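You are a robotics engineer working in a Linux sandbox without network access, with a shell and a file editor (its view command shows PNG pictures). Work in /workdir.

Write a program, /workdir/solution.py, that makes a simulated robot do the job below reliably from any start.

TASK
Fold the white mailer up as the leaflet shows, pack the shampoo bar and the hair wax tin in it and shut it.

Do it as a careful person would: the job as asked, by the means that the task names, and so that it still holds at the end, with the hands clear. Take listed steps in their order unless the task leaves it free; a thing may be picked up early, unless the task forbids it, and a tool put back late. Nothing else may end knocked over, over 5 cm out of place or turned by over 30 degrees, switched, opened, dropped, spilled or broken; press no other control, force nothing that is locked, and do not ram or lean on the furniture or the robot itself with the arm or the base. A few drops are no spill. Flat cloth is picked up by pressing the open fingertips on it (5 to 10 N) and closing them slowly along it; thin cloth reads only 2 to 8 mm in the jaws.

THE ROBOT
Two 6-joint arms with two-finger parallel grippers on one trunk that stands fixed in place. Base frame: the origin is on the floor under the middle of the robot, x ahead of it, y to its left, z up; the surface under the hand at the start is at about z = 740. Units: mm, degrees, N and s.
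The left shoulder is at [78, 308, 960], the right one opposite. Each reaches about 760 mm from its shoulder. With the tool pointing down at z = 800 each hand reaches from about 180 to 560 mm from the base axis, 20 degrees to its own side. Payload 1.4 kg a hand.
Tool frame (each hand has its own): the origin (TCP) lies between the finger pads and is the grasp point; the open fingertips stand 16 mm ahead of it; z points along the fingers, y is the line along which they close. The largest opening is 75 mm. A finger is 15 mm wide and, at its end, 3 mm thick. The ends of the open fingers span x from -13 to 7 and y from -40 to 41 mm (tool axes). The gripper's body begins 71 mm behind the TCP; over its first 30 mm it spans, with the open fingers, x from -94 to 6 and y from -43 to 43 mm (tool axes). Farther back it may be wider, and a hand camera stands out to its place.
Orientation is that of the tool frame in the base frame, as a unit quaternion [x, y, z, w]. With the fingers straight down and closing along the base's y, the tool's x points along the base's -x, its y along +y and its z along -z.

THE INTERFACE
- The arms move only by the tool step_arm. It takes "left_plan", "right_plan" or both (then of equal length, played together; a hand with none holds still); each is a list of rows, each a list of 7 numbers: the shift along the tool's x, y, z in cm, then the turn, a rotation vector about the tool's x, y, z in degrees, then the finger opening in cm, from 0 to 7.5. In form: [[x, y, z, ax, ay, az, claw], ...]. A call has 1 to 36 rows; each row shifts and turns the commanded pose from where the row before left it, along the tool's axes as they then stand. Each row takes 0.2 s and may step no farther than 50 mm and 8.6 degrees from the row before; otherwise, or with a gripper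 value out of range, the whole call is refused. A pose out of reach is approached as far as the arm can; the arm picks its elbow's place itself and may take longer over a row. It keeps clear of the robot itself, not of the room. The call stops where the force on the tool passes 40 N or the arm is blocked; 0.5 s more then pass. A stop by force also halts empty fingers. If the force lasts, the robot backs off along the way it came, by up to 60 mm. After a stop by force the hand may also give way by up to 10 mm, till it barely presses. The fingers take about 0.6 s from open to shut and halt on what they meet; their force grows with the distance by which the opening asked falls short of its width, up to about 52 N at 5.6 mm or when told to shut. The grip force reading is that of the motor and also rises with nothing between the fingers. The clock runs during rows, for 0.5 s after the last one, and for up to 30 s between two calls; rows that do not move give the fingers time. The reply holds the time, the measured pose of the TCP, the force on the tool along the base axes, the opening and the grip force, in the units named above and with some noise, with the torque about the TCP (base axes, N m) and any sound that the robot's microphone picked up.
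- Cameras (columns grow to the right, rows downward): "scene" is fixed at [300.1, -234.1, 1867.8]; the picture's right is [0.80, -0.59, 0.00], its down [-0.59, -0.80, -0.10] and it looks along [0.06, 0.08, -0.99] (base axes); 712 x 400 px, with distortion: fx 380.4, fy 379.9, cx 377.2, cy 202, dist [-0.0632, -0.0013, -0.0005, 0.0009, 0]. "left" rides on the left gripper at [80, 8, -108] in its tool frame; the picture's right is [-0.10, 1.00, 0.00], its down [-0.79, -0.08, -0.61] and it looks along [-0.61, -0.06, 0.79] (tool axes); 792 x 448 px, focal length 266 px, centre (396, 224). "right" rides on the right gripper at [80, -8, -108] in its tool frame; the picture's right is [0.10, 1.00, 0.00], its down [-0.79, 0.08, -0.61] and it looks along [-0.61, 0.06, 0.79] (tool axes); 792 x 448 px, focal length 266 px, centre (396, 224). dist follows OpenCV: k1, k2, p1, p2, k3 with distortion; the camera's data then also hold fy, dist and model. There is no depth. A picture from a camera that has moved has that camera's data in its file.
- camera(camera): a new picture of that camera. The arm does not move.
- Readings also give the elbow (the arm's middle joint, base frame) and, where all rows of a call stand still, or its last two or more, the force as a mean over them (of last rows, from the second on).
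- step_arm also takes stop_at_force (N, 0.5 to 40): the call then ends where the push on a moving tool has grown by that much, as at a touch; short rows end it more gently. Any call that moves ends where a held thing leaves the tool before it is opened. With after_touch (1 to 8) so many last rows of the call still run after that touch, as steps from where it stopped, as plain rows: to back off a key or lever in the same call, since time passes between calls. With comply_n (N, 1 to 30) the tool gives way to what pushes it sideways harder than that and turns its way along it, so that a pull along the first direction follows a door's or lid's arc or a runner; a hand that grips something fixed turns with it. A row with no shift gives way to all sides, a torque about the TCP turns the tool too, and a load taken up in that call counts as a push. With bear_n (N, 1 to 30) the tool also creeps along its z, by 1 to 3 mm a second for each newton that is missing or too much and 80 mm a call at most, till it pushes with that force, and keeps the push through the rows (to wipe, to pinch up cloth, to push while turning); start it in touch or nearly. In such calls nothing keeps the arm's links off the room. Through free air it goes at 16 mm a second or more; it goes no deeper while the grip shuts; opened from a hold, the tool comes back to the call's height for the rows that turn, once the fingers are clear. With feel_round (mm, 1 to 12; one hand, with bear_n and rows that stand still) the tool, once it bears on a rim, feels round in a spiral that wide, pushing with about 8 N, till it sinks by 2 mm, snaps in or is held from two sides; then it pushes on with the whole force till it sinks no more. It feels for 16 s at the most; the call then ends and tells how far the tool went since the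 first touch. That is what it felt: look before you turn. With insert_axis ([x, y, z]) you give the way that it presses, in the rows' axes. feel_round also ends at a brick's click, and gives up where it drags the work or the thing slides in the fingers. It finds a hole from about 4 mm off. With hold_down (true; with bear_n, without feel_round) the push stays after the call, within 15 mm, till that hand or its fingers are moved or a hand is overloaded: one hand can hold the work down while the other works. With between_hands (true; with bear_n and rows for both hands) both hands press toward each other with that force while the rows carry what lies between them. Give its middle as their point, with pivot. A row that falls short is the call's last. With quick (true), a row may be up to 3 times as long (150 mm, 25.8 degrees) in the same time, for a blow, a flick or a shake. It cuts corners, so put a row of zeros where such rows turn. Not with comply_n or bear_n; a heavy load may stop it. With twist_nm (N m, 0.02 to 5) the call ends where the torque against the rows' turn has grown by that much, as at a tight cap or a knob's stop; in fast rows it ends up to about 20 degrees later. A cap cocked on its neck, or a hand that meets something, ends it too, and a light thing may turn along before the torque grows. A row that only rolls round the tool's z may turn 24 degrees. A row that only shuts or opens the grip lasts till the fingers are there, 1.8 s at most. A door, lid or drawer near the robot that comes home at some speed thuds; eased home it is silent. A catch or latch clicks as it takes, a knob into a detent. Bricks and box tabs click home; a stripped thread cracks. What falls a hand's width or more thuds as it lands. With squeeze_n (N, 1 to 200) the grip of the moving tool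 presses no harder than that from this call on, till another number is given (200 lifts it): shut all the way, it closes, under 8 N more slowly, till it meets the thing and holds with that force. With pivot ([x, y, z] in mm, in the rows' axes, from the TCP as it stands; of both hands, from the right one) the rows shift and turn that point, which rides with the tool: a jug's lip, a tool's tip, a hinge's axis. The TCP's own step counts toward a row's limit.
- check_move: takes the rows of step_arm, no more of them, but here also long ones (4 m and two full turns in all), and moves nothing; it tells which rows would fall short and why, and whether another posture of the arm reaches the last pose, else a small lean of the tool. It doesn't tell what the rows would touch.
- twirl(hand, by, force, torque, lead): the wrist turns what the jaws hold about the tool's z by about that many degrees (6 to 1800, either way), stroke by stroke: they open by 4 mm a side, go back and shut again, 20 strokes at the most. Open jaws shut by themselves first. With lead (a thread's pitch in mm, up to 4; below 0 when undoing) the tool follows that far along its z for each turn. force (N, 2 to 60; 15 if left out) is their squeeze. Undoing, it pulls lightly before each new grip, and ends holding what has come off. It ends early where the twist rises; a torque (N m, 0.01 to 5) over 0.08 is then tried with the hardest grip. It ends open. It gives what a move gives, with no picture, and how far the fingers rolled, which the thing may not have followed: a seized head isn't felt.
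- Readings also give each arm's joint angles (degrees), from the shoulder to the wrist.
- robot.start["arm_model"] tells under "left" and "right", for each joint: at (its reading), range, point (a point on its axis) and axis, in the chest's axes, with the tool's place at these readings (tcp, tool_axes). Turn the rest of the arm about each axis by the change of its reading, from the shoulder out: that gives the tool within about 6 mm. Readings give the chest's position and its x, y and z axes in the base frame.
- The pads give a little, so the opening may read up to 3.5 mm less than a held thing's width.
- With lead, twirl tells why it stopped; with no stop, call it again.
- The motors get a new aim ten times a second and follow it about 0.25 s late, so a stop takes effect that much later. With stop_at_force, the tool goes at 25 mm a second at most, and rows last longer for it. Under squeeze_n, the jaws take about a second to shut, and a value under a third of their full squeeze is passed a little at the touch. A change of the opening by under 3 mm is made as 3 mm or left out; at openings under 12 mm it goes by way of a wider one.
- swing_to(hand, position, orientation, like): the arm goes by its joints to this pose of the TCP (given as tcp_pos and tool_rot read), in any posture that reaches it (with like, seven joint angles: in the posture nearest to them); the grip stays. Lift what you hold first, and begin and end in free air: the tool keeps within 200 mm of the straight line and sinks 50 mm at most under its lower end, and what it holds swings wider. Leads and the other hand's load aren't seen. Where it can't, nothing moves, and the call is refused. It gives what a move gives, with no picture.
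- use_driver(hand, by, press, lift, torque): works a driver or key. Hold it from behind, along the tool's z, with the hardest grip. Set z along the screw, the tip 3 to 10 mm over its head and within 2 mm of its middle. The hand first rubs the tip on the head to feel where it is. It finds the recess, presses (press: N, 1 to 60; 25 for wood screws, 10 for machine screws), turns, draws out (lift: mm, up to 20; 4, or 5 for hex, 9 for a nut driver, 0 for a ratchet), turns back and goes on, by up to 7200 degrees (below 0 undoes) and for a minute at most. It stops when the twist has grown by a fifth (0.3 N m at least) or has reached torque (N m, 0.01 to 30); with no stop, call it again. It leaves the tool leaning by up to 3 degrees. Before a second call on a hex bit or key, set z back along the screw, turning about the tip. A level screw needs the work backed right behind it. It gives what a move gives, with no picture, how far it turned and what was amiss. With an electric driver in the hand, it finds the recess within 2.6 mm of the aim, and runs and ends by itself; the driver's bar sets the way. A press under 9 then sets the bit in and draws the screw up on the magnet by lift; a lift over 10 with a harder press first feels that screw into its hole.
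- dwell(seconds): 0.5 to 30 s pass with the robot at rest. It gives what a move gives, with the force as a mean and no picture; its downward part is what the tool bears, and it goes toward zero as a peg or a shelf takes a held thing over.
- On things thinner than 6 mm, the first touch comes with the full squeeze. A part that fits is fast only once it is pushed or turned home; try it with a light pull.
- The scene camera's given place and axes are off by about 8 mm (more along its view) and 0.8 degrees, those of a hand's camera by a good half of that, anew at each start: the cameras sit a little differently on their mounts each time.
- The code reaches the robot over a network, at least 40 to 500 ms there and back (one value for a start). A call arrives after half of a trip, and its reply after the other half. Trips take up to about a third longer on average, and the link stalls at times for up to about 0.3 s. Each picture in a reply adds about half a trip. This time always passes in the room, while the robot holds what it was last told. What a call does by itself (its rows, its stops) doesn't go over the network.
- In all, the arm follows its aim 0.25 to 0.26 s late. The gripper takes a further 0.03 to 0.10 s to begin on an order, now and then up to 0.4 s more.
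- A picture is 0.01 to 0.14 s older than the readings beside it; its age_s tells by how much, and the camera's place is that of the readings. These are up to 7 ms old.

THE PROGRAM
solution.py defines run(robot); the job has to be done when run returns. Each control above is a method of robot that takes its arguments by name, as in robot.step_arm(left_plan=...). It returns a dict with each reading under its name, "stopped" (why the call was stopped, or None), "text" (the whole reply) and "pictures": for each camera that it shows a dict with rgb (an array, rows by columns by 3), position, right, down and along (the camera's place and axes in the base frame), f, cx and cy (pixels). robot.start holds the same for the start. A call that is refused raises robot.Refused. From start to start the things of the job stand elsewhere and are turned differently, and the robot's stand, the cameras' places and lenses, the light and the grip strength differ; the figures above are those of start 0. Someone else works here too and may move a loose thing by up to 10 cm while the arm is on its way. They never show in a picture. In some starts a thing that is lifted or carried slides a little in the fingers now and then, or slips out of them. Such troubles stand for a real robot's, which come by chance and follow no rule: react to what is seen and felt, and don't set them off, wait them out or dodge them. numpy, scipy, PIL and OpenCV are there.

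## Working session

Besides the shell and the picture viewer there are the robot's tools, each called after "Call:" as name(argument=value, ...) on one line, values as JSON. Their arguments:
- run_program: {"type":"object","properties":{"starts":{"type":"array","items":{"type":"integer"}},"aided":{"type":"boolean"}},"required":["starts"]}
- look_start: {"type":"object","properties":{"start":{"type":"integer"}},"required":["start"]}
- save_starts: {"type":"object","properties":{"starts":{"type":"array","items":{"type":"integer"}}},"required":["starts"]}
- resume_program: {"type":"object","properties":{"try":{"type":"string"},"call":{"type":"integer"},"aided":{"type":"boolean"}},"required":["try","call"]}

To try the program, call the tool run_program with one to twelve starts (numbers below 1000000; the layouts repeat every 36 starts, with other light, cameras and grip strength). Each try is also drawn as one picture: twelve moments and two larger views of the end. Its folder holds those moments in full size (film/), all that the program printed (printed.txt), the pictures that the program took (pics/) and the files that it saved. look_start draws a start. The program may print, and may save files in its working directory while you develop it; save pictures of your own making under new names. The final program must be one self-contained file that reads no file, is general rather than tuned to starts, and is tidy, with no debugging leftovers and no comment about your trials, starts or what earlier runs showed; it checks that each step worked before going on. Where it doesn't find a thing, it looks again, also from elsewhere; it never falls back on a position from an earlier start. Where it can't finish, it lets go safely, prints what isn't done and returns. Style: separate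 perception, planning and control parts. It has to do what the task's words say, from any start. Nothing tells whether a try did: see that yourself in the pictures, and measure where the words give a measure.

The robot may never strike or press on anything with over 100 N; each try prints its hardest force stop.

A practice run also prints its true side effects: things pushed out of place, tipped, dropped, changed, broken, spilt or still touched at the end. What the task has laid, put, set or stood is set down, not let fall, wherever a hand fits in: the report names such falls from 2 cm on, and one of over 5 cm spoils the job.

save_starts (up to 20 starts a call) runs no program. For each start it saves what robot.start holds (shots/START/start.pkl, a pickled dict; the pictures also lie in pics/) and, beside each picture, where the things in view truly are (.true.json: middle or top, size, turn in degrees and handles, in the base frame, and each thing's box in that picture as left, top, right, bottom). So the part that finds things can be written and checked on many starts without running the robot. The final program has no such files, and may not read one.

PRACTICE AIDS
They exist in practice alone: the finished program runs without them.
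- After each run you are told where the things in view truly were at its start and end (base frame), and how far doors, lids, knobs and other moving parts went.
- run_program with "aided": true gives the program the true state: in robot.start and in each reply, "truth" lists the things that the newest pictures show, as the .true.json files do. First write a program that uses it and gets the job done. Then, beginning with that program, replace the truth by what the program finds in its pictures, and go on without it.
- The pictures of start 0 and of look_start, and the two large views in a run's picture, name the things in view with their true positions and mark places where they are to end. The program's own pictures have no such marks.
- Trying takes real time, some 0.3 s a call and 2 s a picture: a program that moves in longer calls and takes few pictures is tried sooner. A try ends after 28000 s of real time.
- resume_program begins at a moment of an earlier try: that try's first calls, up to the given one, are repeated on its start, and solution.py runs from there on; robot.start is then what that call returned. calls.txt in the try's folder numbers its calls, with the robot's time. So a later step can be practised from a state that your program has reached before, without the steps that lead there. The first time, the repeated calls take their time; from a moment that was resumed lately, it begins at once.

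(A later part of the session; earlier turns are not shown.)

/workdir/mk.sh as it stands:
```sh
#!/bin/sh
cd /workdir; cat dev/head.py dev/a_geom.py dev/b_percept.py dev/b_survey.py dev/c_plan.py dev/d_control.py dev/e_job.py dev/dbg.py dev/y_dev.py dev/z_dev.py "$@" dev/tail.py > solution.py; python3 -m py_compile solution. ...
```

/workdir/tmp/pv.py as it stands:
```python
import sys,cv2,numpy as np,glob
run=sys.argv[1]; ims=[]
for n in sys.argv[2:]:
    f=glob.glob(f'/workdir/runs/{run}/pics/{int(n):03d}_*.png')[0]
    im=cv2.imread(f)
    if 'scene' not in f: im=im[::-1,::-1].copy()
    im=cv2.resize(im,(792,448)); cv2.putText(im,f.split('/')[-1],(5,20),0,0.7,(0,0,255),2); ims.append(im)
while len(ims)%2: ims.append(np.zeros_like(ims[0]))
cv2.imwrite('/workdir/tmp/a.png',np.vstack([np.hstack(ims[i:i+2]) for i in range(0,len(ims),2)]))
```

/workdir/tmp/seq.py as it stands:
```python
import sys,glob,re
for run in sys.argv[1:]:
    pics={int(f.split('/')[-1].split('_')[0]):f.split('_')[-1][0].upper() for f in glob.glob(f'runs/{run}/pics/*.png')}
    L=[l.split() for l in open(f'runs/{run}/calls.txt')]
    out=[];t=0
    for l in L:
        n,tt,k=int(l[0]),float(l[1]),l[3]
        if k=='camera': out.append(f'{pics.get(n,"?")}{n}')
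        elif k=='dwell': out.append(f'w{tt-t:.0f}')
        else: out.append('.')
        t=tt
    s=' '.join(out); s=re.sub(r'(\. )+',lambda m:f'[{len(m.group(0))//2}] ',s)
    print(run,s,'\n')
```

```bash
cd /workdir && md5sum solution.py && python3 tmp/seq.py 092_start194 && ls runs/092_start194/pics | grep png | awk -F_ '$1>150' | tr '\n' ' '
```

```text
10789a2e0ca74321db63ea8e33ab6736  solution.py
092_start194 [1] S2 L3 R4 [1] L6 [1] ?8 [2] ?11 [1] R13 [1] R15 [1] ?17 [1] ?19 L20 ?21 [1] S23 [1] ?25 [1] ?27 [1] ?29 [11] ?41 [1] ?43 [1] ?45 [1] ?47 [11] ?59 [1] ?61 ?62 [4] ?67 ?68 ?69 [1] ?71 ?72 [4] ?77 ?78 ?79 [1] L81 R82 [4] ?87 ?88 ?89 [2] S92 [1] R94 [1] L96 [2] ?99 [1] ?101 [1] ?103 [2] R106 [4] ?111 [7] ?119 [2] ?122 [12] w8 [1] ?137 ?138 [3] R142 ?143 ?144 [3] ?148 [10] ?159 ?160 [1] ?162 ?163 [3] ?167 [2] w8 [1] ?172 ?173 [1] w13 [1] ?177 ?178 [1] w21 [1] ?182 ?183 [4] L188 S189 ?190 [1] S192 [8] ?201 L202 S203 [1] ?205 [5] ?211 ?212 [1] L214 S215 [8] w8 [2] ?227 ?228 [1] ?230 [7] w8 [2] ?241 ?242 [14] ?257 ?258 ?259 ?260 L261 S262 [1] L264 [5] ?270 ?271 [1] ?273 [8] w8 [2] ?285 ?286 [1] ?288 [4] w8 [2] S296 L297 [14] ?312 ?313 ?314 ?315 ?316 ?317 [1] ?319 [5] L325 ?326 [1] ?328 [6] w8 [2] ?338 ?339 [1] ?341 [4] w8 [2] S349 L350 [14] L365 ?366 ?367 ?368 ?369 ?370 [1] ?372 [6] ?379 ?380 [1] ?382 [4] w8 [2] ?390 ?391 [1] ?393 [4] w8 [2] ?401 S402 [14] S417 ?418 L419 ?420 ?421 ?422 [1] ?424 [5] L430 ?431 [1] ?433 [6] w8 [2] ?443 ?444 [1] ?446 [5] w8 [2] L455 R456 [13] . 

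164_right.png 165_scene.png 169_scene.png 170_left.png 171_right.png 175_left.png 188_left.png 189_scene.png 191_right.png 192_scene.png 196_left.png 202_left.png 203_scene.png 208_left.png 209_scene.png 214_left.png 215_scene.png 220_scene.png 221_left.png 222_right.png 224_right.png 234_scene.png 235_left.png 236_right.png 238_right.png 244_left.png 245_scene.png 247_left.png 248_scene.png 261_left.png 262_scene.png 264_left.png 276_left.png 277_scene.png 293_scene.png 294_left.png 295_right.png 296_scene.png 297_left.png 298_right.png 300_right.png 306_left.png 307_scene.png 309_left.png 322_left.png 323_scene.png 325_left.png 333_left.png 334_scene.png 349_scene.png 350_left.png 351_right.png 352_scene.png 353_left.png 354_right.png 356_right.png 362_left.png 363_scene.png 365_left.png 375_left.png 376_scene.png 378_left.png 386_left.png 387_scene.png 402_scene.png 403_left.png 404_right.png 405_scene.png 406_left.png 407_right.png 409_right.png 416_left.png 417_scene.png 419_left.png 427_left.png 428_scene.png 430_left.png 438_left.png 439_scene.png 454_scene.png 455_left.png 456_right.png 457_scene.png 458_left.png 459_right.png 461_right.png 467_left.png 468_scene.png 470_left.png 480_left.png 481_scene.png 483_left.png 492_left.png 493_scene.png 
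```

View /workdir/runs/092_start194/film.png

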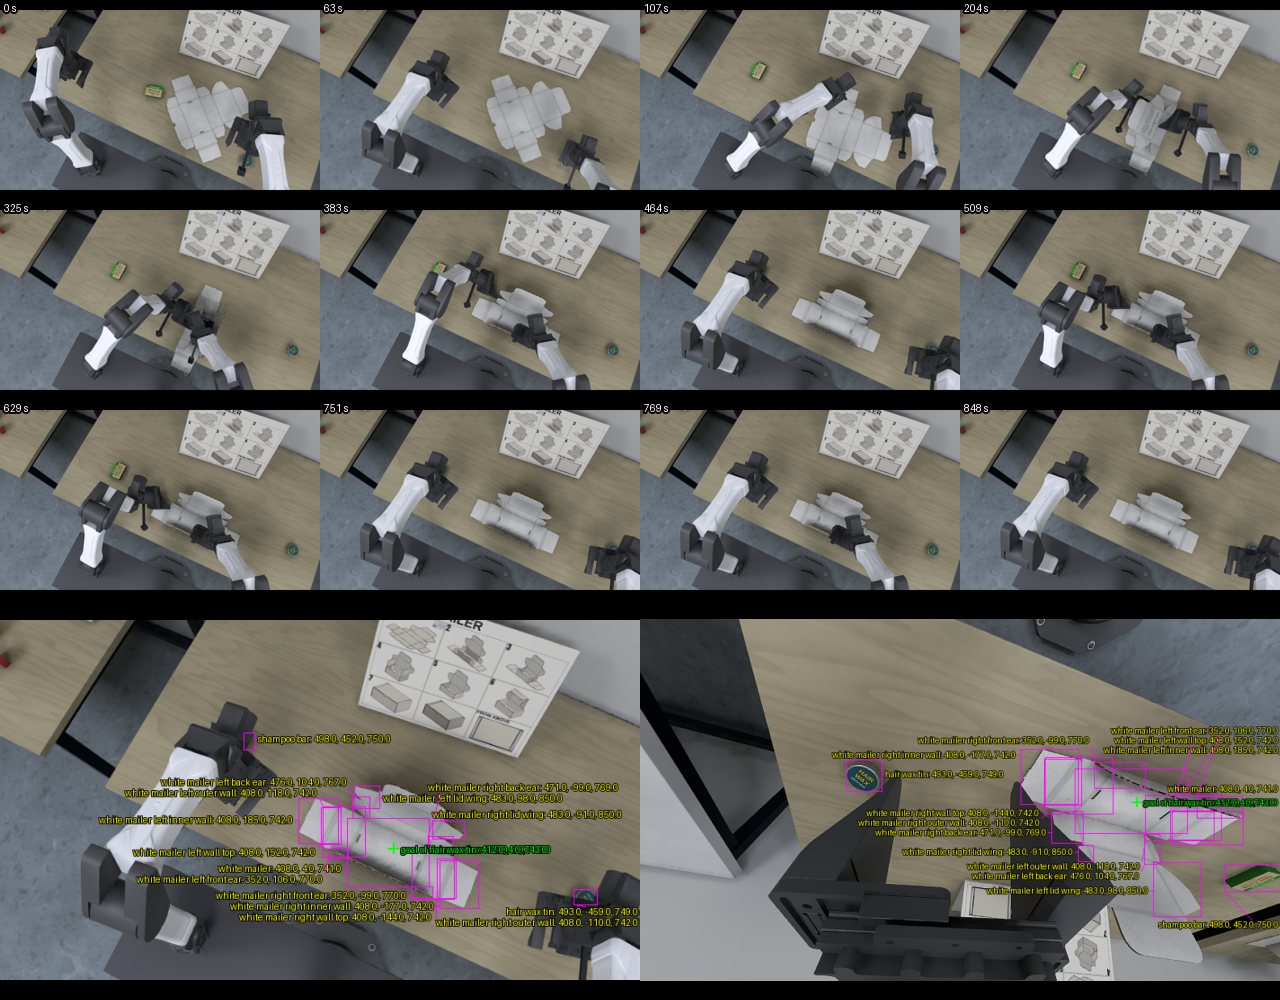

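```bash
cd /workdir && python3 tmp/pv.py 092_start194 235 244 247 261 264 276
```

```text
(no output)
```

View /workdir/tmp/a.png

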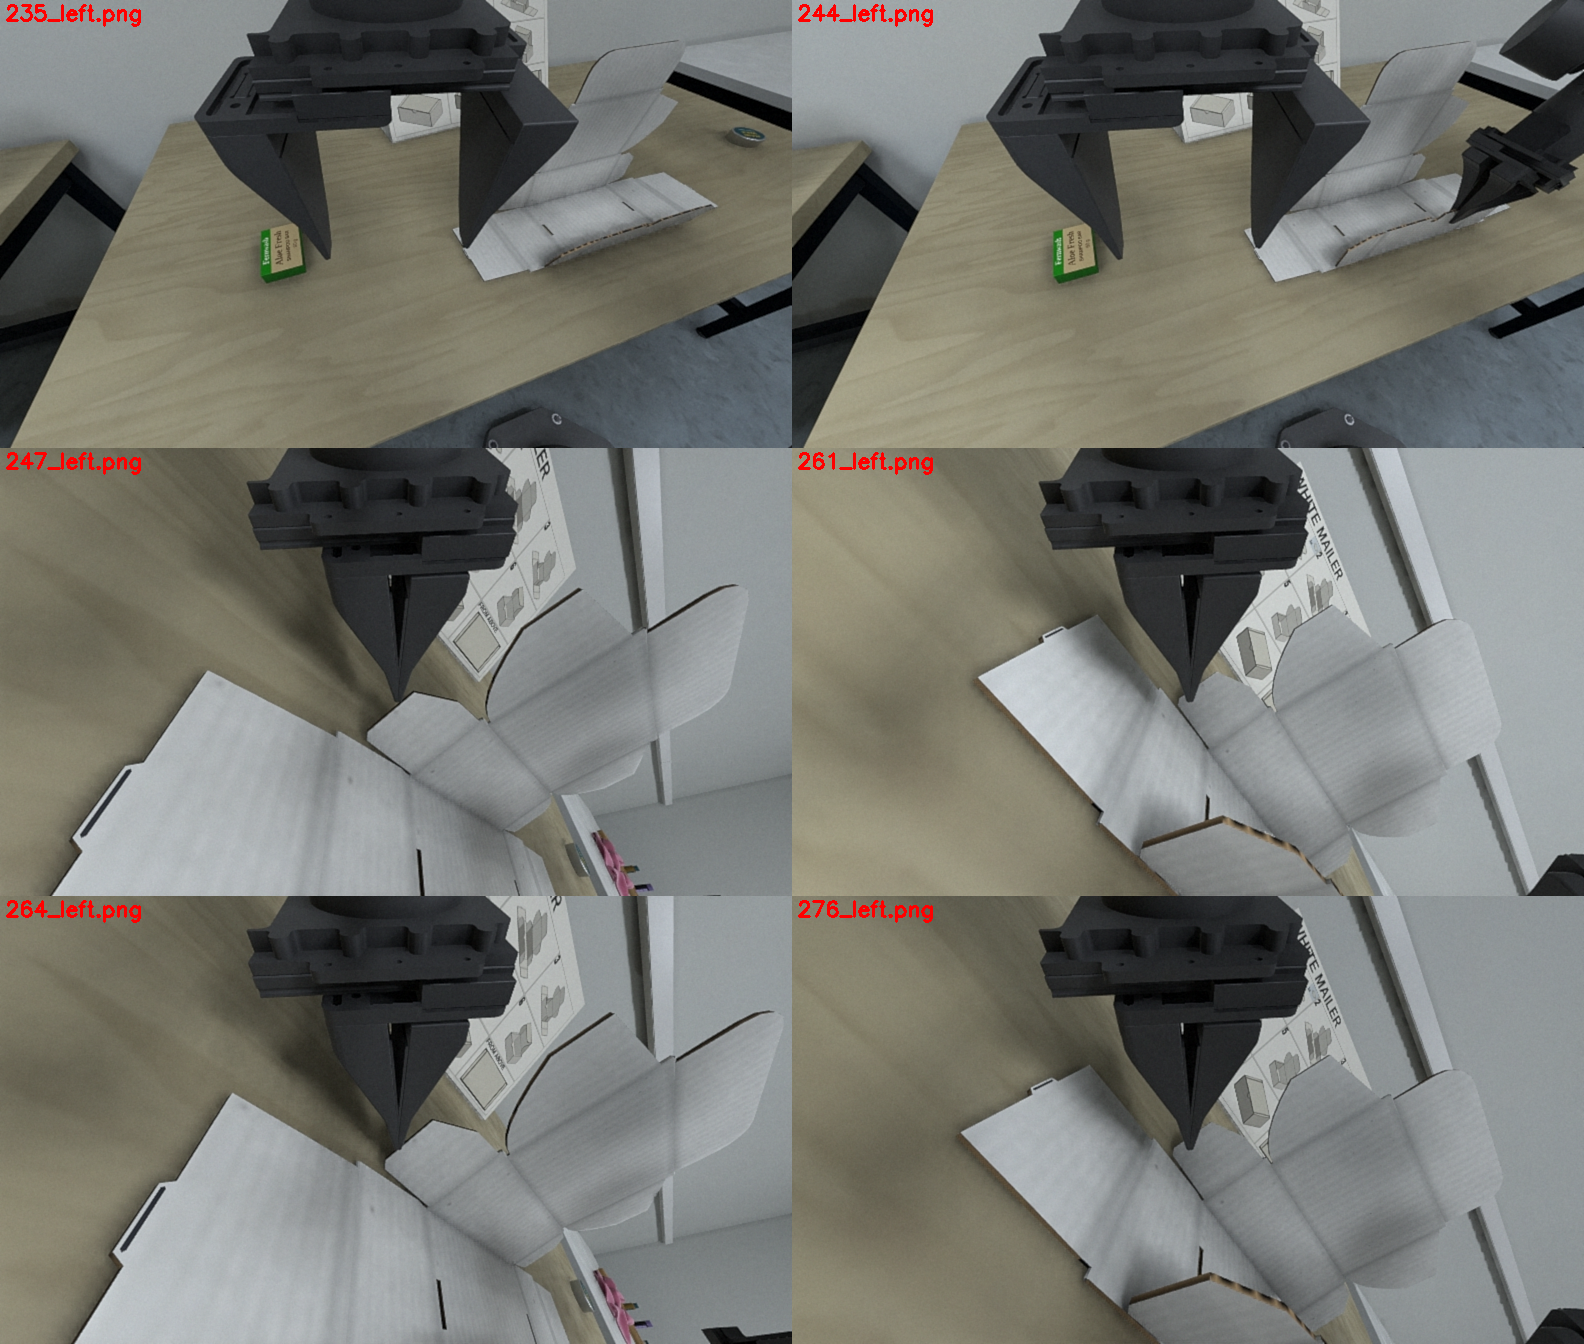

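```bash
cd /workdir && cat tmp/plan.json; echo; echo '{"troubles": 2}' > tmp/plan.json; diff -rq dev tmp/dev_backup_090; ./mk.sh && wc -l solution.py
```

```text
{"troubles": 5, "minutes": 90}

2381 solution.py
```

Call:
run_program(starts=[194,192,193,195], aided=true)

```text
start 194: the program ran to its end; ended at 839 s after 412 calls; force stops 0; side effects: order box front is still touched; order box left inner is still touched; picture: runs/093_start194/film.png
truly, at the start (base frame, mm): white mailer middle [451.0, 14.0, 741.0], turned -135.0 degrees; shampoo bar middle [478.0, 245.0, 750.0], turned -77.0 degrees; white mailer inside top [453.0, 11.0, 743.0], turned -135.0 degrees; hair wax tin middle [357.0, -276.0, 749.0], turned 55.0 degrees; white mailer right inner wall middle [323.0, -114.0, 741.0], turned to -0.0 degrees (shut 90.0, open 0.0); white mailer right wall top middle [346.0, -90.0, 741.0], turned to -0.0 degrees (shut 90.0, open 0.0); white mailer right back ear middle [435.0, -115.0, 741.0], turned to 0.0 degrees (shut 90.0, open 0.0); white mailer right outer wall middle [370.0, -67.0, 741.0], turned to -0.0 degrees (shut 90.0, open 0.0); white mailer right lid wing middle [499.0, -168.0, 741.0], turned to 0.0 degrees (shut 90.0, open 0.0); white mailer right front ear middle [321.0, -1.0, 741.0], turned to -0.0 degrees (shut 90.0, open 0.0); white mailer back wall middle [509.0, -44.0, 741.0], turned to -0.0 degrees (shut 90.0, open 0.0); white mailer lid middle [565.0, -101.0, 741.0], turned to -0.0 degrees (shut 90.0, open 0.0); white mailer front wall middle [393.0, 72.0, 741.0], turned to 0.0 degrees (shut 90.0, open 0.0); white mailer tuck flap middle [619.0, -155.0, 741.0], turned to -0.0 degrees (shut 90.0,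 open 0.0); white mailer left back ear middle [580.0, 29.0, 741.0], turned to 0.0 degrees (shut 90.0, open 0.0); white mailer left lid wing middle [632.0, -34.0, 741.0], turned to 0.0 degrees (shut 90.0, open 0.0)
truly, at the end (base frame, mm): white mailer middle [401.0, 8.0, 741.0], turned -84.0 degrees; shampoo bar middle [496.0, 453.0, 750.0], turned 0.0 degrees; white mailer inside top [405.0, 9.0, 743.0], turned -84.0 degrees; hair wax tin middle [493.0, -461.0, 749.0], turned 55.0 degrees; white mailer left inner wall middle [391.0, 103.0, 801.0], turned to 80.0 degrees (shut 90.0, open 0.0); white mailer left wall top middle [388.0, 132.0, 791.0], turned to 38.1 degrees (shut 90.0, open 0.0); white mailer front wall middle [350.0, 3.0, 772.0], turned to 89.5 degrees (shut 90.0, open 0.0); white mailer left front ear middle [363.0, 85.0, 771.0], turned to 89.7 degrees (shut 90.0, open 0.0); white mailer left outer wall middle [390.0, 111.0, 764.0], turned to 48.3 degrees (shut 90.0, open 0.0); white mailer right front ear middle [360.0, -99.0, 771.0], turned to -1.0 degrees (shut 90.0, open 0.0); white mailer left back ear middle [426.0, 96.0, 774.0], turned to 79.4 degrees (shut 90.0, open 0.0); white mailer left lid wing middle [453.0, 109.0, 852.0], turned to 1.2 degrees (shut 90.0, open 0.0); white mailer right outer wall middle [414.0, -105.0, 742.0], turned to 0.4 degrees (shut 90.0, open 0.0); white mailer lid middle [464.0, 15.0, 852.0], turned to 8.7 degrees (shut 90.0, open 0.0); white mailer back wall middle [458.0, 15.0, 772.0], turned to 80.2 degrees (shut 90.0, open 0.0); white mailer right wall top middle [417.0, -139.0, 742.0], turned to 1.1 degrees (shut 90.0, open 0.0)
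truly, parts that move: white mailer right inner wall turns from 90 (shut) to 0 (open) degrees: -0 at the start, -0 to 1.3 on the way, 1.1 at the end; white mailer right wall top turns from 90 (shut) to 0 (open) degrees: -0 at the start, -0 to 1.9 on the way, 1.1 at the end; white mailer right back ear turns from 90 (shut) to 0 (open) degrees: 0 at the start, -19.8 to 0 on the way, -7.9 at the end; white mailer right outer wall turns from 90 (shut) to 0 (open) degrees: -0 at the start, -0 to 2.9 on the way, 0.4 at the end; white mailer right lid wing turns from 90 (shut) to 0 (open) degrees: 0 at the start, 0 to 0 on the way, -0 at the end; white mailer right front ear turns from 90 (shut) to 0 (open) degrees: -0 at the start, -1.1 to 0.2 on the way, -1 at the end; white mailer back wall turns from 90 (shut) to 0 (open) degrees: -0 at the start, -0 to 143.5 on the way, 80.2 at the end; white mailer lid turns from 90 (shut) to 0 (open) degrees: -0 at the start, -0.6 to 31.8 on the way, 8.7 at the end
Trouble when trying to fold the left wall: the left wall is not locked.
Trouble when trying to fold the left wall: the mailer does not look as it should.
Trouble when trying to fold the left wall: a pose was out of reach.

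start 192: the program ran to its end; ended at 982 s after 570 calls; force stops 0; side effects: none; picture: runs/093_start192/film.png
truly, at the start (base frame, mm): white mailer middle [477.0, -18.0, 741.0], turned -53.0 degrees; shampoo bar middle [516.0, 260.0, 750.0], turned 57.0 degrees; white mailer inside top [480.0, -16.0, 743.0], turned -53.0 degrees; hair wax tin middle [473.0, -325.0, 749.0], turned 128.0 degrees; white mailer left inner wall middle [368.0, 126.0, 741.0], turned to -0.0 degrees (shut 90.0, open 0.0); white mailer left wall top middle [388.0, 100.0, 741.0], turned to -0.0 degrees (shut 90.0, open 0.0); white mailer left outer wall middle [408.0, 73.0, 741.0], turned to -0.0 degrees (shut 90.0, open 0.0); white mailer left front ear middle [351.0, 15.0, 741.0], turned to -0.0 degrees (shut 90.0, open 0.0); white mailer front wall middle [412.0, -67.0, 741.0], turned to 0.0 degrees (shut 90.0, open 0.0); white mailer left back ear middle [479.0, 112.0, 741.0], turned to 0.0 degrees (shut 90.0, open 0.0); white mailer right front ear middle [474.0, -148.0, 741.0], turned to -0.0 degrees (shut 90.0, open 0.0); white mailer left lid wing middle [550.0, 155.0, 741.0], turned to 0.0 degrees (shut 90.0, open 0.0); white mailer back wall middle [542.0, 32.0, 741.0], turned to -0.0 degrees (shut 90.0, open 0.0); white mailer right outer wall middle [546.0, -109.0, 741.0], turned to -0.0 degrees (shut 90.0, open 0.0); white mailer right wall top middle [566.0, -136.0, 741.0], turned to -0.0 degrees (shut 90.0, open 0.0); white mailer lid middle [606.0, 80.0, 741.0], turned to -0.0 degrees (shut 90.0, open 0.0)
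truly, at the end (base frame, mm): white mailer right wall top middle [416.0, -81.0, 802.0], turned to 94.0 degrees (shut 90.0, open 0.0); white mailer left wall top middle [420.0, 79.0, 802.0], turned to 93.9 degrees (shut 90.0, open 0.0); white mailer right outer wall middle [416.0, -84.0, 772.0], turned to 89.6 degrees (shut 90.0, open 0.0); white mailer right inner wall middle [416.0, -77.0, 772.0], turned to 85.3 degrees (shut 90.0, open 0.0); white mailer left outer wall middle [420.0, 83.0, 772.0], turned to 89.6 degrees (shut 90.0, open 0.0); white mailer right lid wing middle [418.0, -73.0, 778.0], turned to 89.0 degrees (shut 90.0, open 0.0); white mailer left inner wall middle [420.0, 76.0, 772.0], turned to 85.4 degrees (shut 90.0, open 0.0); white mailer left lid wing middle [421.0, 72.0, 778.0], turned to 89.0 degrees (shut 90.0, open 0.0); white mailer lid middle [418.0, -1.0, 800.0], turned to 91.5 degrees (shut 90.0, open 0.0); white mailer front wall middle [366.0, 0.0, 772.0], turned to 89.3 degrees (shut 90.0, open 0.0); white mailer back wall middle [469.0, -2.0, 772.0], turned to 91.1 degrees (shut 90.0, open 0.0)
truly, parts that move: white mailer left inner wall turns from 90 (shut) to 0 (open) degrees: -0 at the start, -0 to 113.4 on the way, 85.4 at the end; white mailer left wall top turns from 90 (shut) to 0 (open) degrees: -0 at the start, -0 to 97.6 on the way, 93.9 at the end; white mailer left outer wall turns from 90 (shut) to 0 (open) degrees: -0 at the start, -0 to 90.5 on the way, 89.6 at the end; white mailer left front ear turns from 90 (shut) to 0 (open) degrees: -0 at the start, -11.3 to 165.4 on the way, 89.4 at the end; white mailer front wall turns from 90 (shut) to 0 (open) degrees: 0 at the start, 0 to 140.3 on the way, 89.3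 at the end; white mailer left back ear turns from 90 (shut) to 0 (open) degrees: 0 at the start, -21.8 to 161.2 on the way, 89.4 at the end; white mailer right front ear turns from 90 (shut) to 0 (open) degrees: -0 at the start, -11.3 to 162.3 on the way, 89.5 at the end; white mailer left lid wing turns from 90 (shut) to 0 (open) degrees: 0 at the start, 0 to 144.7 on the way, 89 at the end

start 193: the program ran to its end; ended at 1064 s after 549 calls; force stops 0; side effects: none; picture: runs/093_start193/film.png
truly, at the start (base frame, mm): white mailer middle [433.0, -151.0, 741.0], turned 106.0 degrees; shampoo bar middle [445.0, 366.0, 750.0], turned -110.0 degrees; white mailer inside top [429.0, -152.0, 743.0], turned 106.0 degrees; hair wax tin middle [395.0, -441.0, 749.0], turned 124.0 degrees; white mailer left lid wing middle [304.0, -287.0, 741.0], turned to 0.0 degrees (shut 90.0, open 0.0); white mailer lid middle [277.0, -197.0, 741.0], turned to -0.0 degrees (shut 90.0, open 0.0); white mailer left back ear middle [385.0, -272.0, 741.0], turned to 0.0 degrees (shut 90.0, open 0.0); white mailer back wall middle [354.0, -174.0, 741.0], turned to -0.0 degrees (shut 90.0, open 0.0); white mailer tuck flap middle [204.0, -218.0, 741.0], turned to -0.0 degrees (shut 90.0, open 0.0); white mailer right lid wing middle [250.0, -106.0, 741.0], turned to 0.0 degrees (shut 90.0, open 0.0); white mailer left outer wall middle [465.0, -260.0, 741.0], turned to -0.0 degrees (shut 90.0, open 0.0); white mailer right back ear middle [327.0, -75.0, 741.0], turned to 0.0 degrees (shut 90.0, open 0.0); white mailer left wall top middle [475.0, -292.0, 741.0], turned to -0.0 degrees (shut 90.0, open 0.0); white mailer left inner wall middle [484.0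, -324.0, 741.0], turned to -0.0 degrees (shut 90.0, open 0.0); white mailer right outer wall middle [401.0, -41.0, 741.0], turned to -0.0 degrees (shut 90.0, open 0.0); white mailer left front ear middle [539.0, -226.0, 741.0], turned to -0.0 degrees (shut 90.0, open 0.0)
truly, at the end (base frame, mm): white mailer left wall top middle [415.0, 89.0, 802.0], turned to 94.0 degrees (shut 90.0, open 0.0); white mailer right wall top middle [419.0, -71.0, 802.0], turned to 94.0 degrees (shut 90.0, open 0.0); white mailer left outer wall middle [415.0, 93.0, 772.0], turned to 89.6 degrees (shut 90.0, open 0.0); white mailer right outer wall middle [419.0, -74.0, 772.0], turned to 89.6 degrees (shut 90.0, open 0.0); white mailer left inner wall middle [415.0, 85.0, 772.0], turned to 85.3 degrees (shut 90.0, open 0.0); white mailer left lid wing middle [416.0, 81.0, 778.0], turned to 89.0 degrees (shut 90.0, open 0.0); white mailer right inner wall middle [418.0, -67.0, 772.0], turned to 85.3 degrees (shut 90.0, open 0.0); white mailer right lid wing middle [420.0, -63.0, 778.0], turned to 89.0 degrees (shut 90.0, open 0.0); white mailer lid middle [417.0, 9.0, 800.0], turned to 91.5 degrees (shut 90.0, open 0.0); white mailer front wall middle [365.0, 8.0, 772.0], turned to 89.3 degrees (shut 90.0, open 0.0); white mailer back wall middle [468.0, 10.0, 772.0], turned to 91.1 degrees (shut 90.0, open 0.0)
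truly, parts that move: white mailer left lid wing turns from 90 (shut) to 0 (open) degrees: 0 at the start, -1.6 to 145.7 on the way, 89 at the end; white mailer lid turns from 90 (shut) to 0 (open) degrees: -0 at the start, -22 to 91.5 on the way, 91.5 at the end; white mailer left back ear turns from 90 (shut) to 0 (open) degrees: 0 at the start, -24.4 to 161.1 on the way, 89.4 at the end; white mailer back wall turns from 90 (shut) to 0 (open) degrees: -0 at the start, -0.1 to 145.2 on the way, 91.1 at the end; white mailer tuck flap turns from 90 (shut) to 0 (open) degrees: -0 at the start, -1.2 to 105.7 on the way, 88.1 at the end; white mailer right lid wing turns from 90 (shut) to 0 (open) degrees: 0 at the start, 0 to 146.5 on the way, 89 at the end; white mailer left outer wall turns from 90 (shut) to 0 (open) degrees: -0 at the start, -0 to 90.4 on the way, 89.6 at the end; white mailer right back ear turns from 90 (shut) to 0 (open) degrees: 0 at the start, -24.4 to 172 on the way, 90.2 at the end

start 195: the program ran to its end; ended at 1187 s after 588 calls; force stops 0; side effects: none; picture: runs/093_start195/film.png
truly, at the start (base frame, mm): white mailer middle [325.0, -92.0, 741.0], turned -145.0 degrees; shampoo bar middle [371.0, 112.0, 750.0], turned 48.0 degrees; white mailer inside top [328.0, -96.0, 743.0], turned -145.0 degrees; hair wax tin middle [407.0, -410.0, 749.0], turned -80.0 degrees; white mailer front wall middle [279.0, -25.0, 741.0], turned to 0.0 degrees (shut 90.0, open 0.0); white mailer left front ear middle [364.0, 32.0, 741.0], turned to -0.0 degrees (shut 90.0, open 0.0); white mailer right front ear middle [195.0, -84.0, 741.0], turned to -0.0 degrees (shut 90.0, open 0.0); white mailer left outer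 wall middle [419.0, -28.0, 741.0], turned to -0.0 degrees (shut 90.0, open 0.0); white mailer left wall top middle [447.0, -9.0, 741.0], turned to -0.0 degrees (shut 90.0, open 0.0); white mailer right outer wall middle [231.0, -157.0, 741.0], turned to -0.0 degrees (shut 90.0, open 0.0); white mailer left inner wall middle [474.0, 10.0, 741.0], turned to -0.0 degrees (shut 90.0, open 0.0); white mailer right lid wing middle [340.0, -280.0, 741.0], turned to 0.0 degrees (shut 90.0, open 0.0); white mailer back wall middle [372.0, -160.0, 741.0], turned to -0.0 degrees (shut 90.0, open 0.0); white mailer right back ear middle [287.0, -217.0, 741.0], turned to 0.0 degrees (shut 90.0, open 0.0); white mailer right wall top middle [204.0, -176.0, 741.0], turned to -0.0 degrees (shut 90.0, open 0.0); white mailer left back ear middle [455.0, -101.0, 741.0], turned to 0.0 degrees (shut 90.0, open 0.0)
truly, at the end (base frame, mm): white mailer left wall top middle [424.0, 85.0, 802.0], turned to 93.8 degrees (shut 90.0, open 0.0); white mailer right wall top middle [424.0, -75.0, 802.0], turned to 94.1 degrees (shut 90.0, open 0.0); white mailer left outer wall middle [424.0, 88.0, 772.0], turned to 89.6 degrees (shut 90.0, open 0.0); white mailer left inner wall middle [424.0, 81.0, 772.0], turned to 85.5 degrees (shut 90.0, open 0.0); white mailer right outer wall middle [425.0, -79.0, 772.0], turned to 89.6 degrees (shut 90.0, open 0.0); white mailer left lid wing middle [425.0, 77.0, 778.0], turned to 89.0 degrees (shut 90.0, open 0.0); white mailer right inner wall middle [424.0, -71.0, 772.0], turned to 85.2 degrees (shut 90.0, open 0.0); white mailer right lid wing middle [426.0, -67.0, 778.0], turned to 89.3 degrees (shut 90.0, open 0.0); white mailer lid middle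 [425.0, 5.0, 800.0], turned to 91.5 degrees (shut 90.0, open 0.0); white mailer front wall middle [372.0, 5.0, 772.0], turned to 89.3 degrees (shut 90.0, open 0.0); white mailer back wall middle [475.0, 5.0, 772.0], turned to 91.0 degrees (shut 90.0, open 0.0)
truly, parts that move: white mailer front wall turns from 90 (shut) to 0 (open) degrees: 0 at the start, 0 to 139.4 on the way, 89.3 at the end; white mailer left front ear turns from 90 (shut) to 0 (open) degrees: -0 at the start, -9.5 to 160.2 on the way, 89.4 at the end; white mailer right front ear turns from 90 (shut) to 0 (open) degrees: -0 at the start, -9.5 to 165.9 on the way, 90 at the end; white mailer left outer wall turns from 90 (shut) to 0 (open) degrees: -0 at the start, -0.1 to 90.4 on the way, 89.6 at the end; white mailer left wall top turns from 90 (shut) to 0 (open) degrees: -0 at the start, -0.2 to 96.3 on the way, 93.8 at the end; white mailer right outer wall turns from 90 (shut) to 0 (open) degrees: -0 at the start, -0 to 90.5 on the way, 89.6 at the end; white mailer left inner wall turns from 90 (shut) to 0 (open) degrees: -0 at the start, -0 to 115.9 on the way, 85.5 at the end; white mailer right lid wing turns from 90 (shut) to 0 (open) degrees: 0 at the start, -0.7 to 150.8 on the way, 89.3 at the end
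Trouble when trying to raise the front wall: the front wall does not stand.
```

```bash
cd /workdir && cp tmp/final_090.py solution.py; grep -n " G \|====\|####" runs/093_start194/log.txt | cut -c1-170 | head -75
```

```text
1:==== 0 t0 survey the table
4:  G 6-6 calibrate:1511 l 1.00/223 0.1s B[439 14 -136] err[-12.1 0.2 -0.8]  | 
6:  G 8-8 calibrate:1511 l 0.69/216 0.1s B[440 15 -136] err[-11.3 0.6 -0.5]  | 
9:  G 11-11 calibrate:1511 r 0.98/211 0.1s B[438 15 -135] err[-13.1 0.9 -0.4]  | 
11:  G 13-13 calibrate:1511 r 0.99/172 0.1s B[439 15 -135] err[-12.4 1.4 -0.2]  | 
17:==== 21 t24 make room on the left
38:==== 41 t52 make room on the right
63:==== 65 t85 slide the blank into place
65:  G 67-68 drag:1456 lr 0.96/329 0.2s B[439 16 -135] err[-12.3 1.8 -0.2]  | 
70:  G 73-75 drag:1470 slr 0.98/606 0.3s B[378 -8 -166] err[-11.3 2.6 -0.2]  | 
72:  G 77-78 drag:1456 lr 0.97/352 0.2s B[378 -9 -166] err[-11.1 2.4 -0.3]  | 
77:  G 83-85 drag:1470 slr 0.98/576 0.3s B[378 -5 -174] err[-10.9 2.6 0.2]  | 
79:  G 87-88 drag:1456 lr 0.97/373 0.2s B[378 -6 -174] err[-10.8 2.1 0.2]  | 
84:  G 93-95 drag:1470 slr 0.97/582 0.3s B[386 -2 -178] err[-11.2 3.3 0.4]  | 
86:  G 97-98 drag:1456 lr 0.97/382 0.2s B[386 -2 -178] err[-11.1 3.0 0.4]  | 
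91:  G 103-105 drag:1470 slr 0.98/593 0.3s B[398 -1 -178] err[-10.3 3.9 0.1]  | 
94:  G 108-108 calibrate:1511 l 0.91/162 0.1s B[398 -1 -178] err[-9.8 4.3 -0.1]  | 
96:  G 110-110 calibrate:1511 l 0.94/191 0.1s B[399 -1 -178] err[-9.1 4.4 -0.1]  | 
98:  G 112-112 calibrate:1511 l 0.96/209 0.1s B[399 -1 -178] err[-9.0 4.2 -0.2]  | 
101:  G 115-115 calibrate:1511 r 0.95/174 0.1s B[399 -1 -178] err[-9.1 4.3 -0.1]  | 
103:  G 117-117 calibrate:1511 r 0.92/194 0.1s B[399 -1 -178] err[-9.1 4.3 -0.1]  | 
105:  G 119-119 calibrate:1511 r 0.97/163 0.1s B[399 -1 -178] err[-9.1 4.3 -0.1]  | 
107:==== 120 t168 raise the back wall
109:  G 122-122 hold:1411 l 0.95/136 0.1s B[399 1 -178] err[-9.3 6.5 -0.1]  | 
114:  G 127-127 prise:1668 r 0.91/121 0.1s B[398 -0 -178] err[-10.2 4.8 0.2]  | 
122:  G 135-135 prise:1681 r 0.90/124 0.1s B[398 -2 -178] err[-9.6 3.2 0.0]  | 
125:  G 138-138 get_under:1689 r 0.91/162 0.1s B[398 -1 -178] err[-9.8 3.6 0.0]  | 
140:  G 154-155 set_upright:1698 rs 0.96/215 0.2s B[399 -1 -178] err[-8.8 4.5 0.0]  | 
144:  G 159-161 raise_back:1743 slr 0.93/445 0.3s B[400 2 -178] err[-8.4 6.8 -0.0]  | 
145:==== 161 t247 raise the front wall
151:  G 167-167 raise_front:1756 l 0.88/173 0.1s B[399 2 -178] err[-9.1 5.3 0.3]  | 
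161:  G 177-178 raise_front:1767 ls 0.80/295 0.2s B[400 -4 -178] err[-10.0 4.5 -0.5] front=7/1 back=79/90 | 
163:  G 180-181 hold:1411 r 0.74/311 4.9s B[400 -6 -178] err[-8.7 2.6 0.3] front=7/1 back=73/82 feR=4/0 | 
167:  G 185-185 raise_front:1770 l 0.68/111 0.1s B[400 -5 -178] err[-10.3 3.7 0.4] back=75/80 | 
171:  G 190-191 set_upright:1698 ls 0.65/349 0.2s B[401 -6 -178] err[-9.1 3.2 0.2] lid=5/10 | 
174:  G 195-196 set_upright:1698 ls 0.89/281 0.2s B[401 -6 -178] err[-8.8 3.4 0.1]  | 
177:  G 200-201 set_upright:1698 ls 0.89/284 0.2s B[401 -6 -178] err[-8.6 3.4 0.1]  | 
182:  G 206-208 raise_front:1777 slr 0.90/618 0.3s B[401 -8 -178] err[-9.1 1.1 0.2]  | 
183:==== 208 t369 turn the mailer
185:  G 210-210 face_front:1791 r 0.92/115 0.1s B[400 -7 -178] err[-9.7 2.4 0.4]  | 
193:  G 218-220 face_front:1801 slr 0.93/568 0.3s B[414 4 -90] err[-7.6 2.1 -0.6]  | 
194:==== 220 t392 fold the left wall
196:  G 222-222 take_front:1811 r 0.65/142 0.1s B[412 4 -90] err[-9.5 2.4 -1.1]  | 
201:  G 227-228 fold_side:1954 ls 0.95/423 0.2s B[412 5 -89] err[-7.4 -0.1 -0.4]  | 
203:  G 230-230 fold_ear:1825 l 0.81/169 0.1s B[411 8 -90] err[-7.9 2.7 -0.5]  | 
213:  G 241-242 fold_ear:1833 ls 0.86/408 0.2s B[411 7 -89] err[-8.2 2.7 -0.3]  | 
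215:  G 244-244 fold_ear:1825 l 0.92/164 0.1s B[413 10 -90] err[-6.3 5.8 -0.6]  | 
223:  G 253-254 fold_ear:1833 ls 0.99/280 0.2s B[415 11 -90] err[-4.4 7.1 -0.5] feL=93/98 | 
229:  G 260-261 line_up_ears:1856 ls 0.71/350 0.2s B[413 10 -89] err[-3.5 4.7 -0.0] feL=91/82 beL=91/78 | 
232:  G 264-265 nudge_back:1846 ls 0.85/363 0.2s B[412 9 -89] err[-4.6 3.7 0.1] beL=85/78 feL=90/82 | 
234:  G 267-267 raise_side:1878 l 0.84/229 0.1s B[410 9 -89] err[-6.6 4.4 0.4] feL=90/82 | 
243:  G 276-276 raise_side:1884 l 0.85/272 0.1s B[409 4 -90] err[-8.0 4.0 0.4] feL=88/82 beL=84/78 | 
265:  G 299-300 press_wall:1947 l 0.74/294 3.8s B[405 2 -87] err[-6.9 -2.4 -0.4] innerL=90/71 topL=90/40 outerL=90/52 beL=90/79 | 
273:#### TROUBLE 310 Trouble('the left wall is not locked')
282:  G 319-321 attempt:2147 slr 0.82/840 0.3s B[406 4 -89] err[-5.8 0.7 0.2] topL=53/40 innerL=58/71 | 
284:  G 326-326 take_front:1811 r 0.87/52 0.1s B[406 3 -89] err[-6.5 0.5 -0.3] front=90/80 innerL=59/71 | 
289:  G 331-332 fold_side:1954 ls 0.91/426 0.2s B[406 3 -89] err[-5.4 0.1 0.1] innerL=59/71 | 
291:  G 334-334 roll_over:1909 l 0.78/181 0.1s B[404 4 -89] err[-7.1 0.6 0.2] topL=54/39 innerL=57/71 | 
312:  G 355-356 press_wall:1947 l FAILED 4.2s B[404 4 -89] err[-2.1 -1.4 -2.8] innerL=90/72 topL=90/40 beL=90/79 outerL=90/52 back=90/80 | 
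313:#### TROUBLE 356 Trouble('the mailer does not look as it should')
328:  G 371-373 attempt:2147 slr 0.80/775 7.9s B[401 5 -87] err[-5.2 0.1 -0.8] topL=81/40 innerL=77/72 feL=120/90 | 
330:  G 378-378 take_front:1811 r 0.67/108 0.1s B[399 5 -87] err[-6.7 0.4 -0.9] feL=120/90 innerL=61/72 | 
336:  G 384-385 fold_side:1954 ls 0.91/412 0.2s B[398 8 -86] err[-7.0 0.5 -0.1] feL=120/90 innerR=5/1 innerL=61/72 | 
338:  G 387-387 roll_over:1909 l 0.75/195 0.1s B[397 8 -86] err[-8.1 0.6 0.0] topL=53/40 innerL=59/72 feL=120/90 | 
359:  G 409-409 press_wall:1947 l 0.57/179 0.1s B[397 8 -84] err[-4.5 0.2 -0.0] innerL=90/74 topL=90/36 beL=90/78 outerL=90/52 | 
363:#### TROUBLE 412 Trouble('a pose was out of reach')
```

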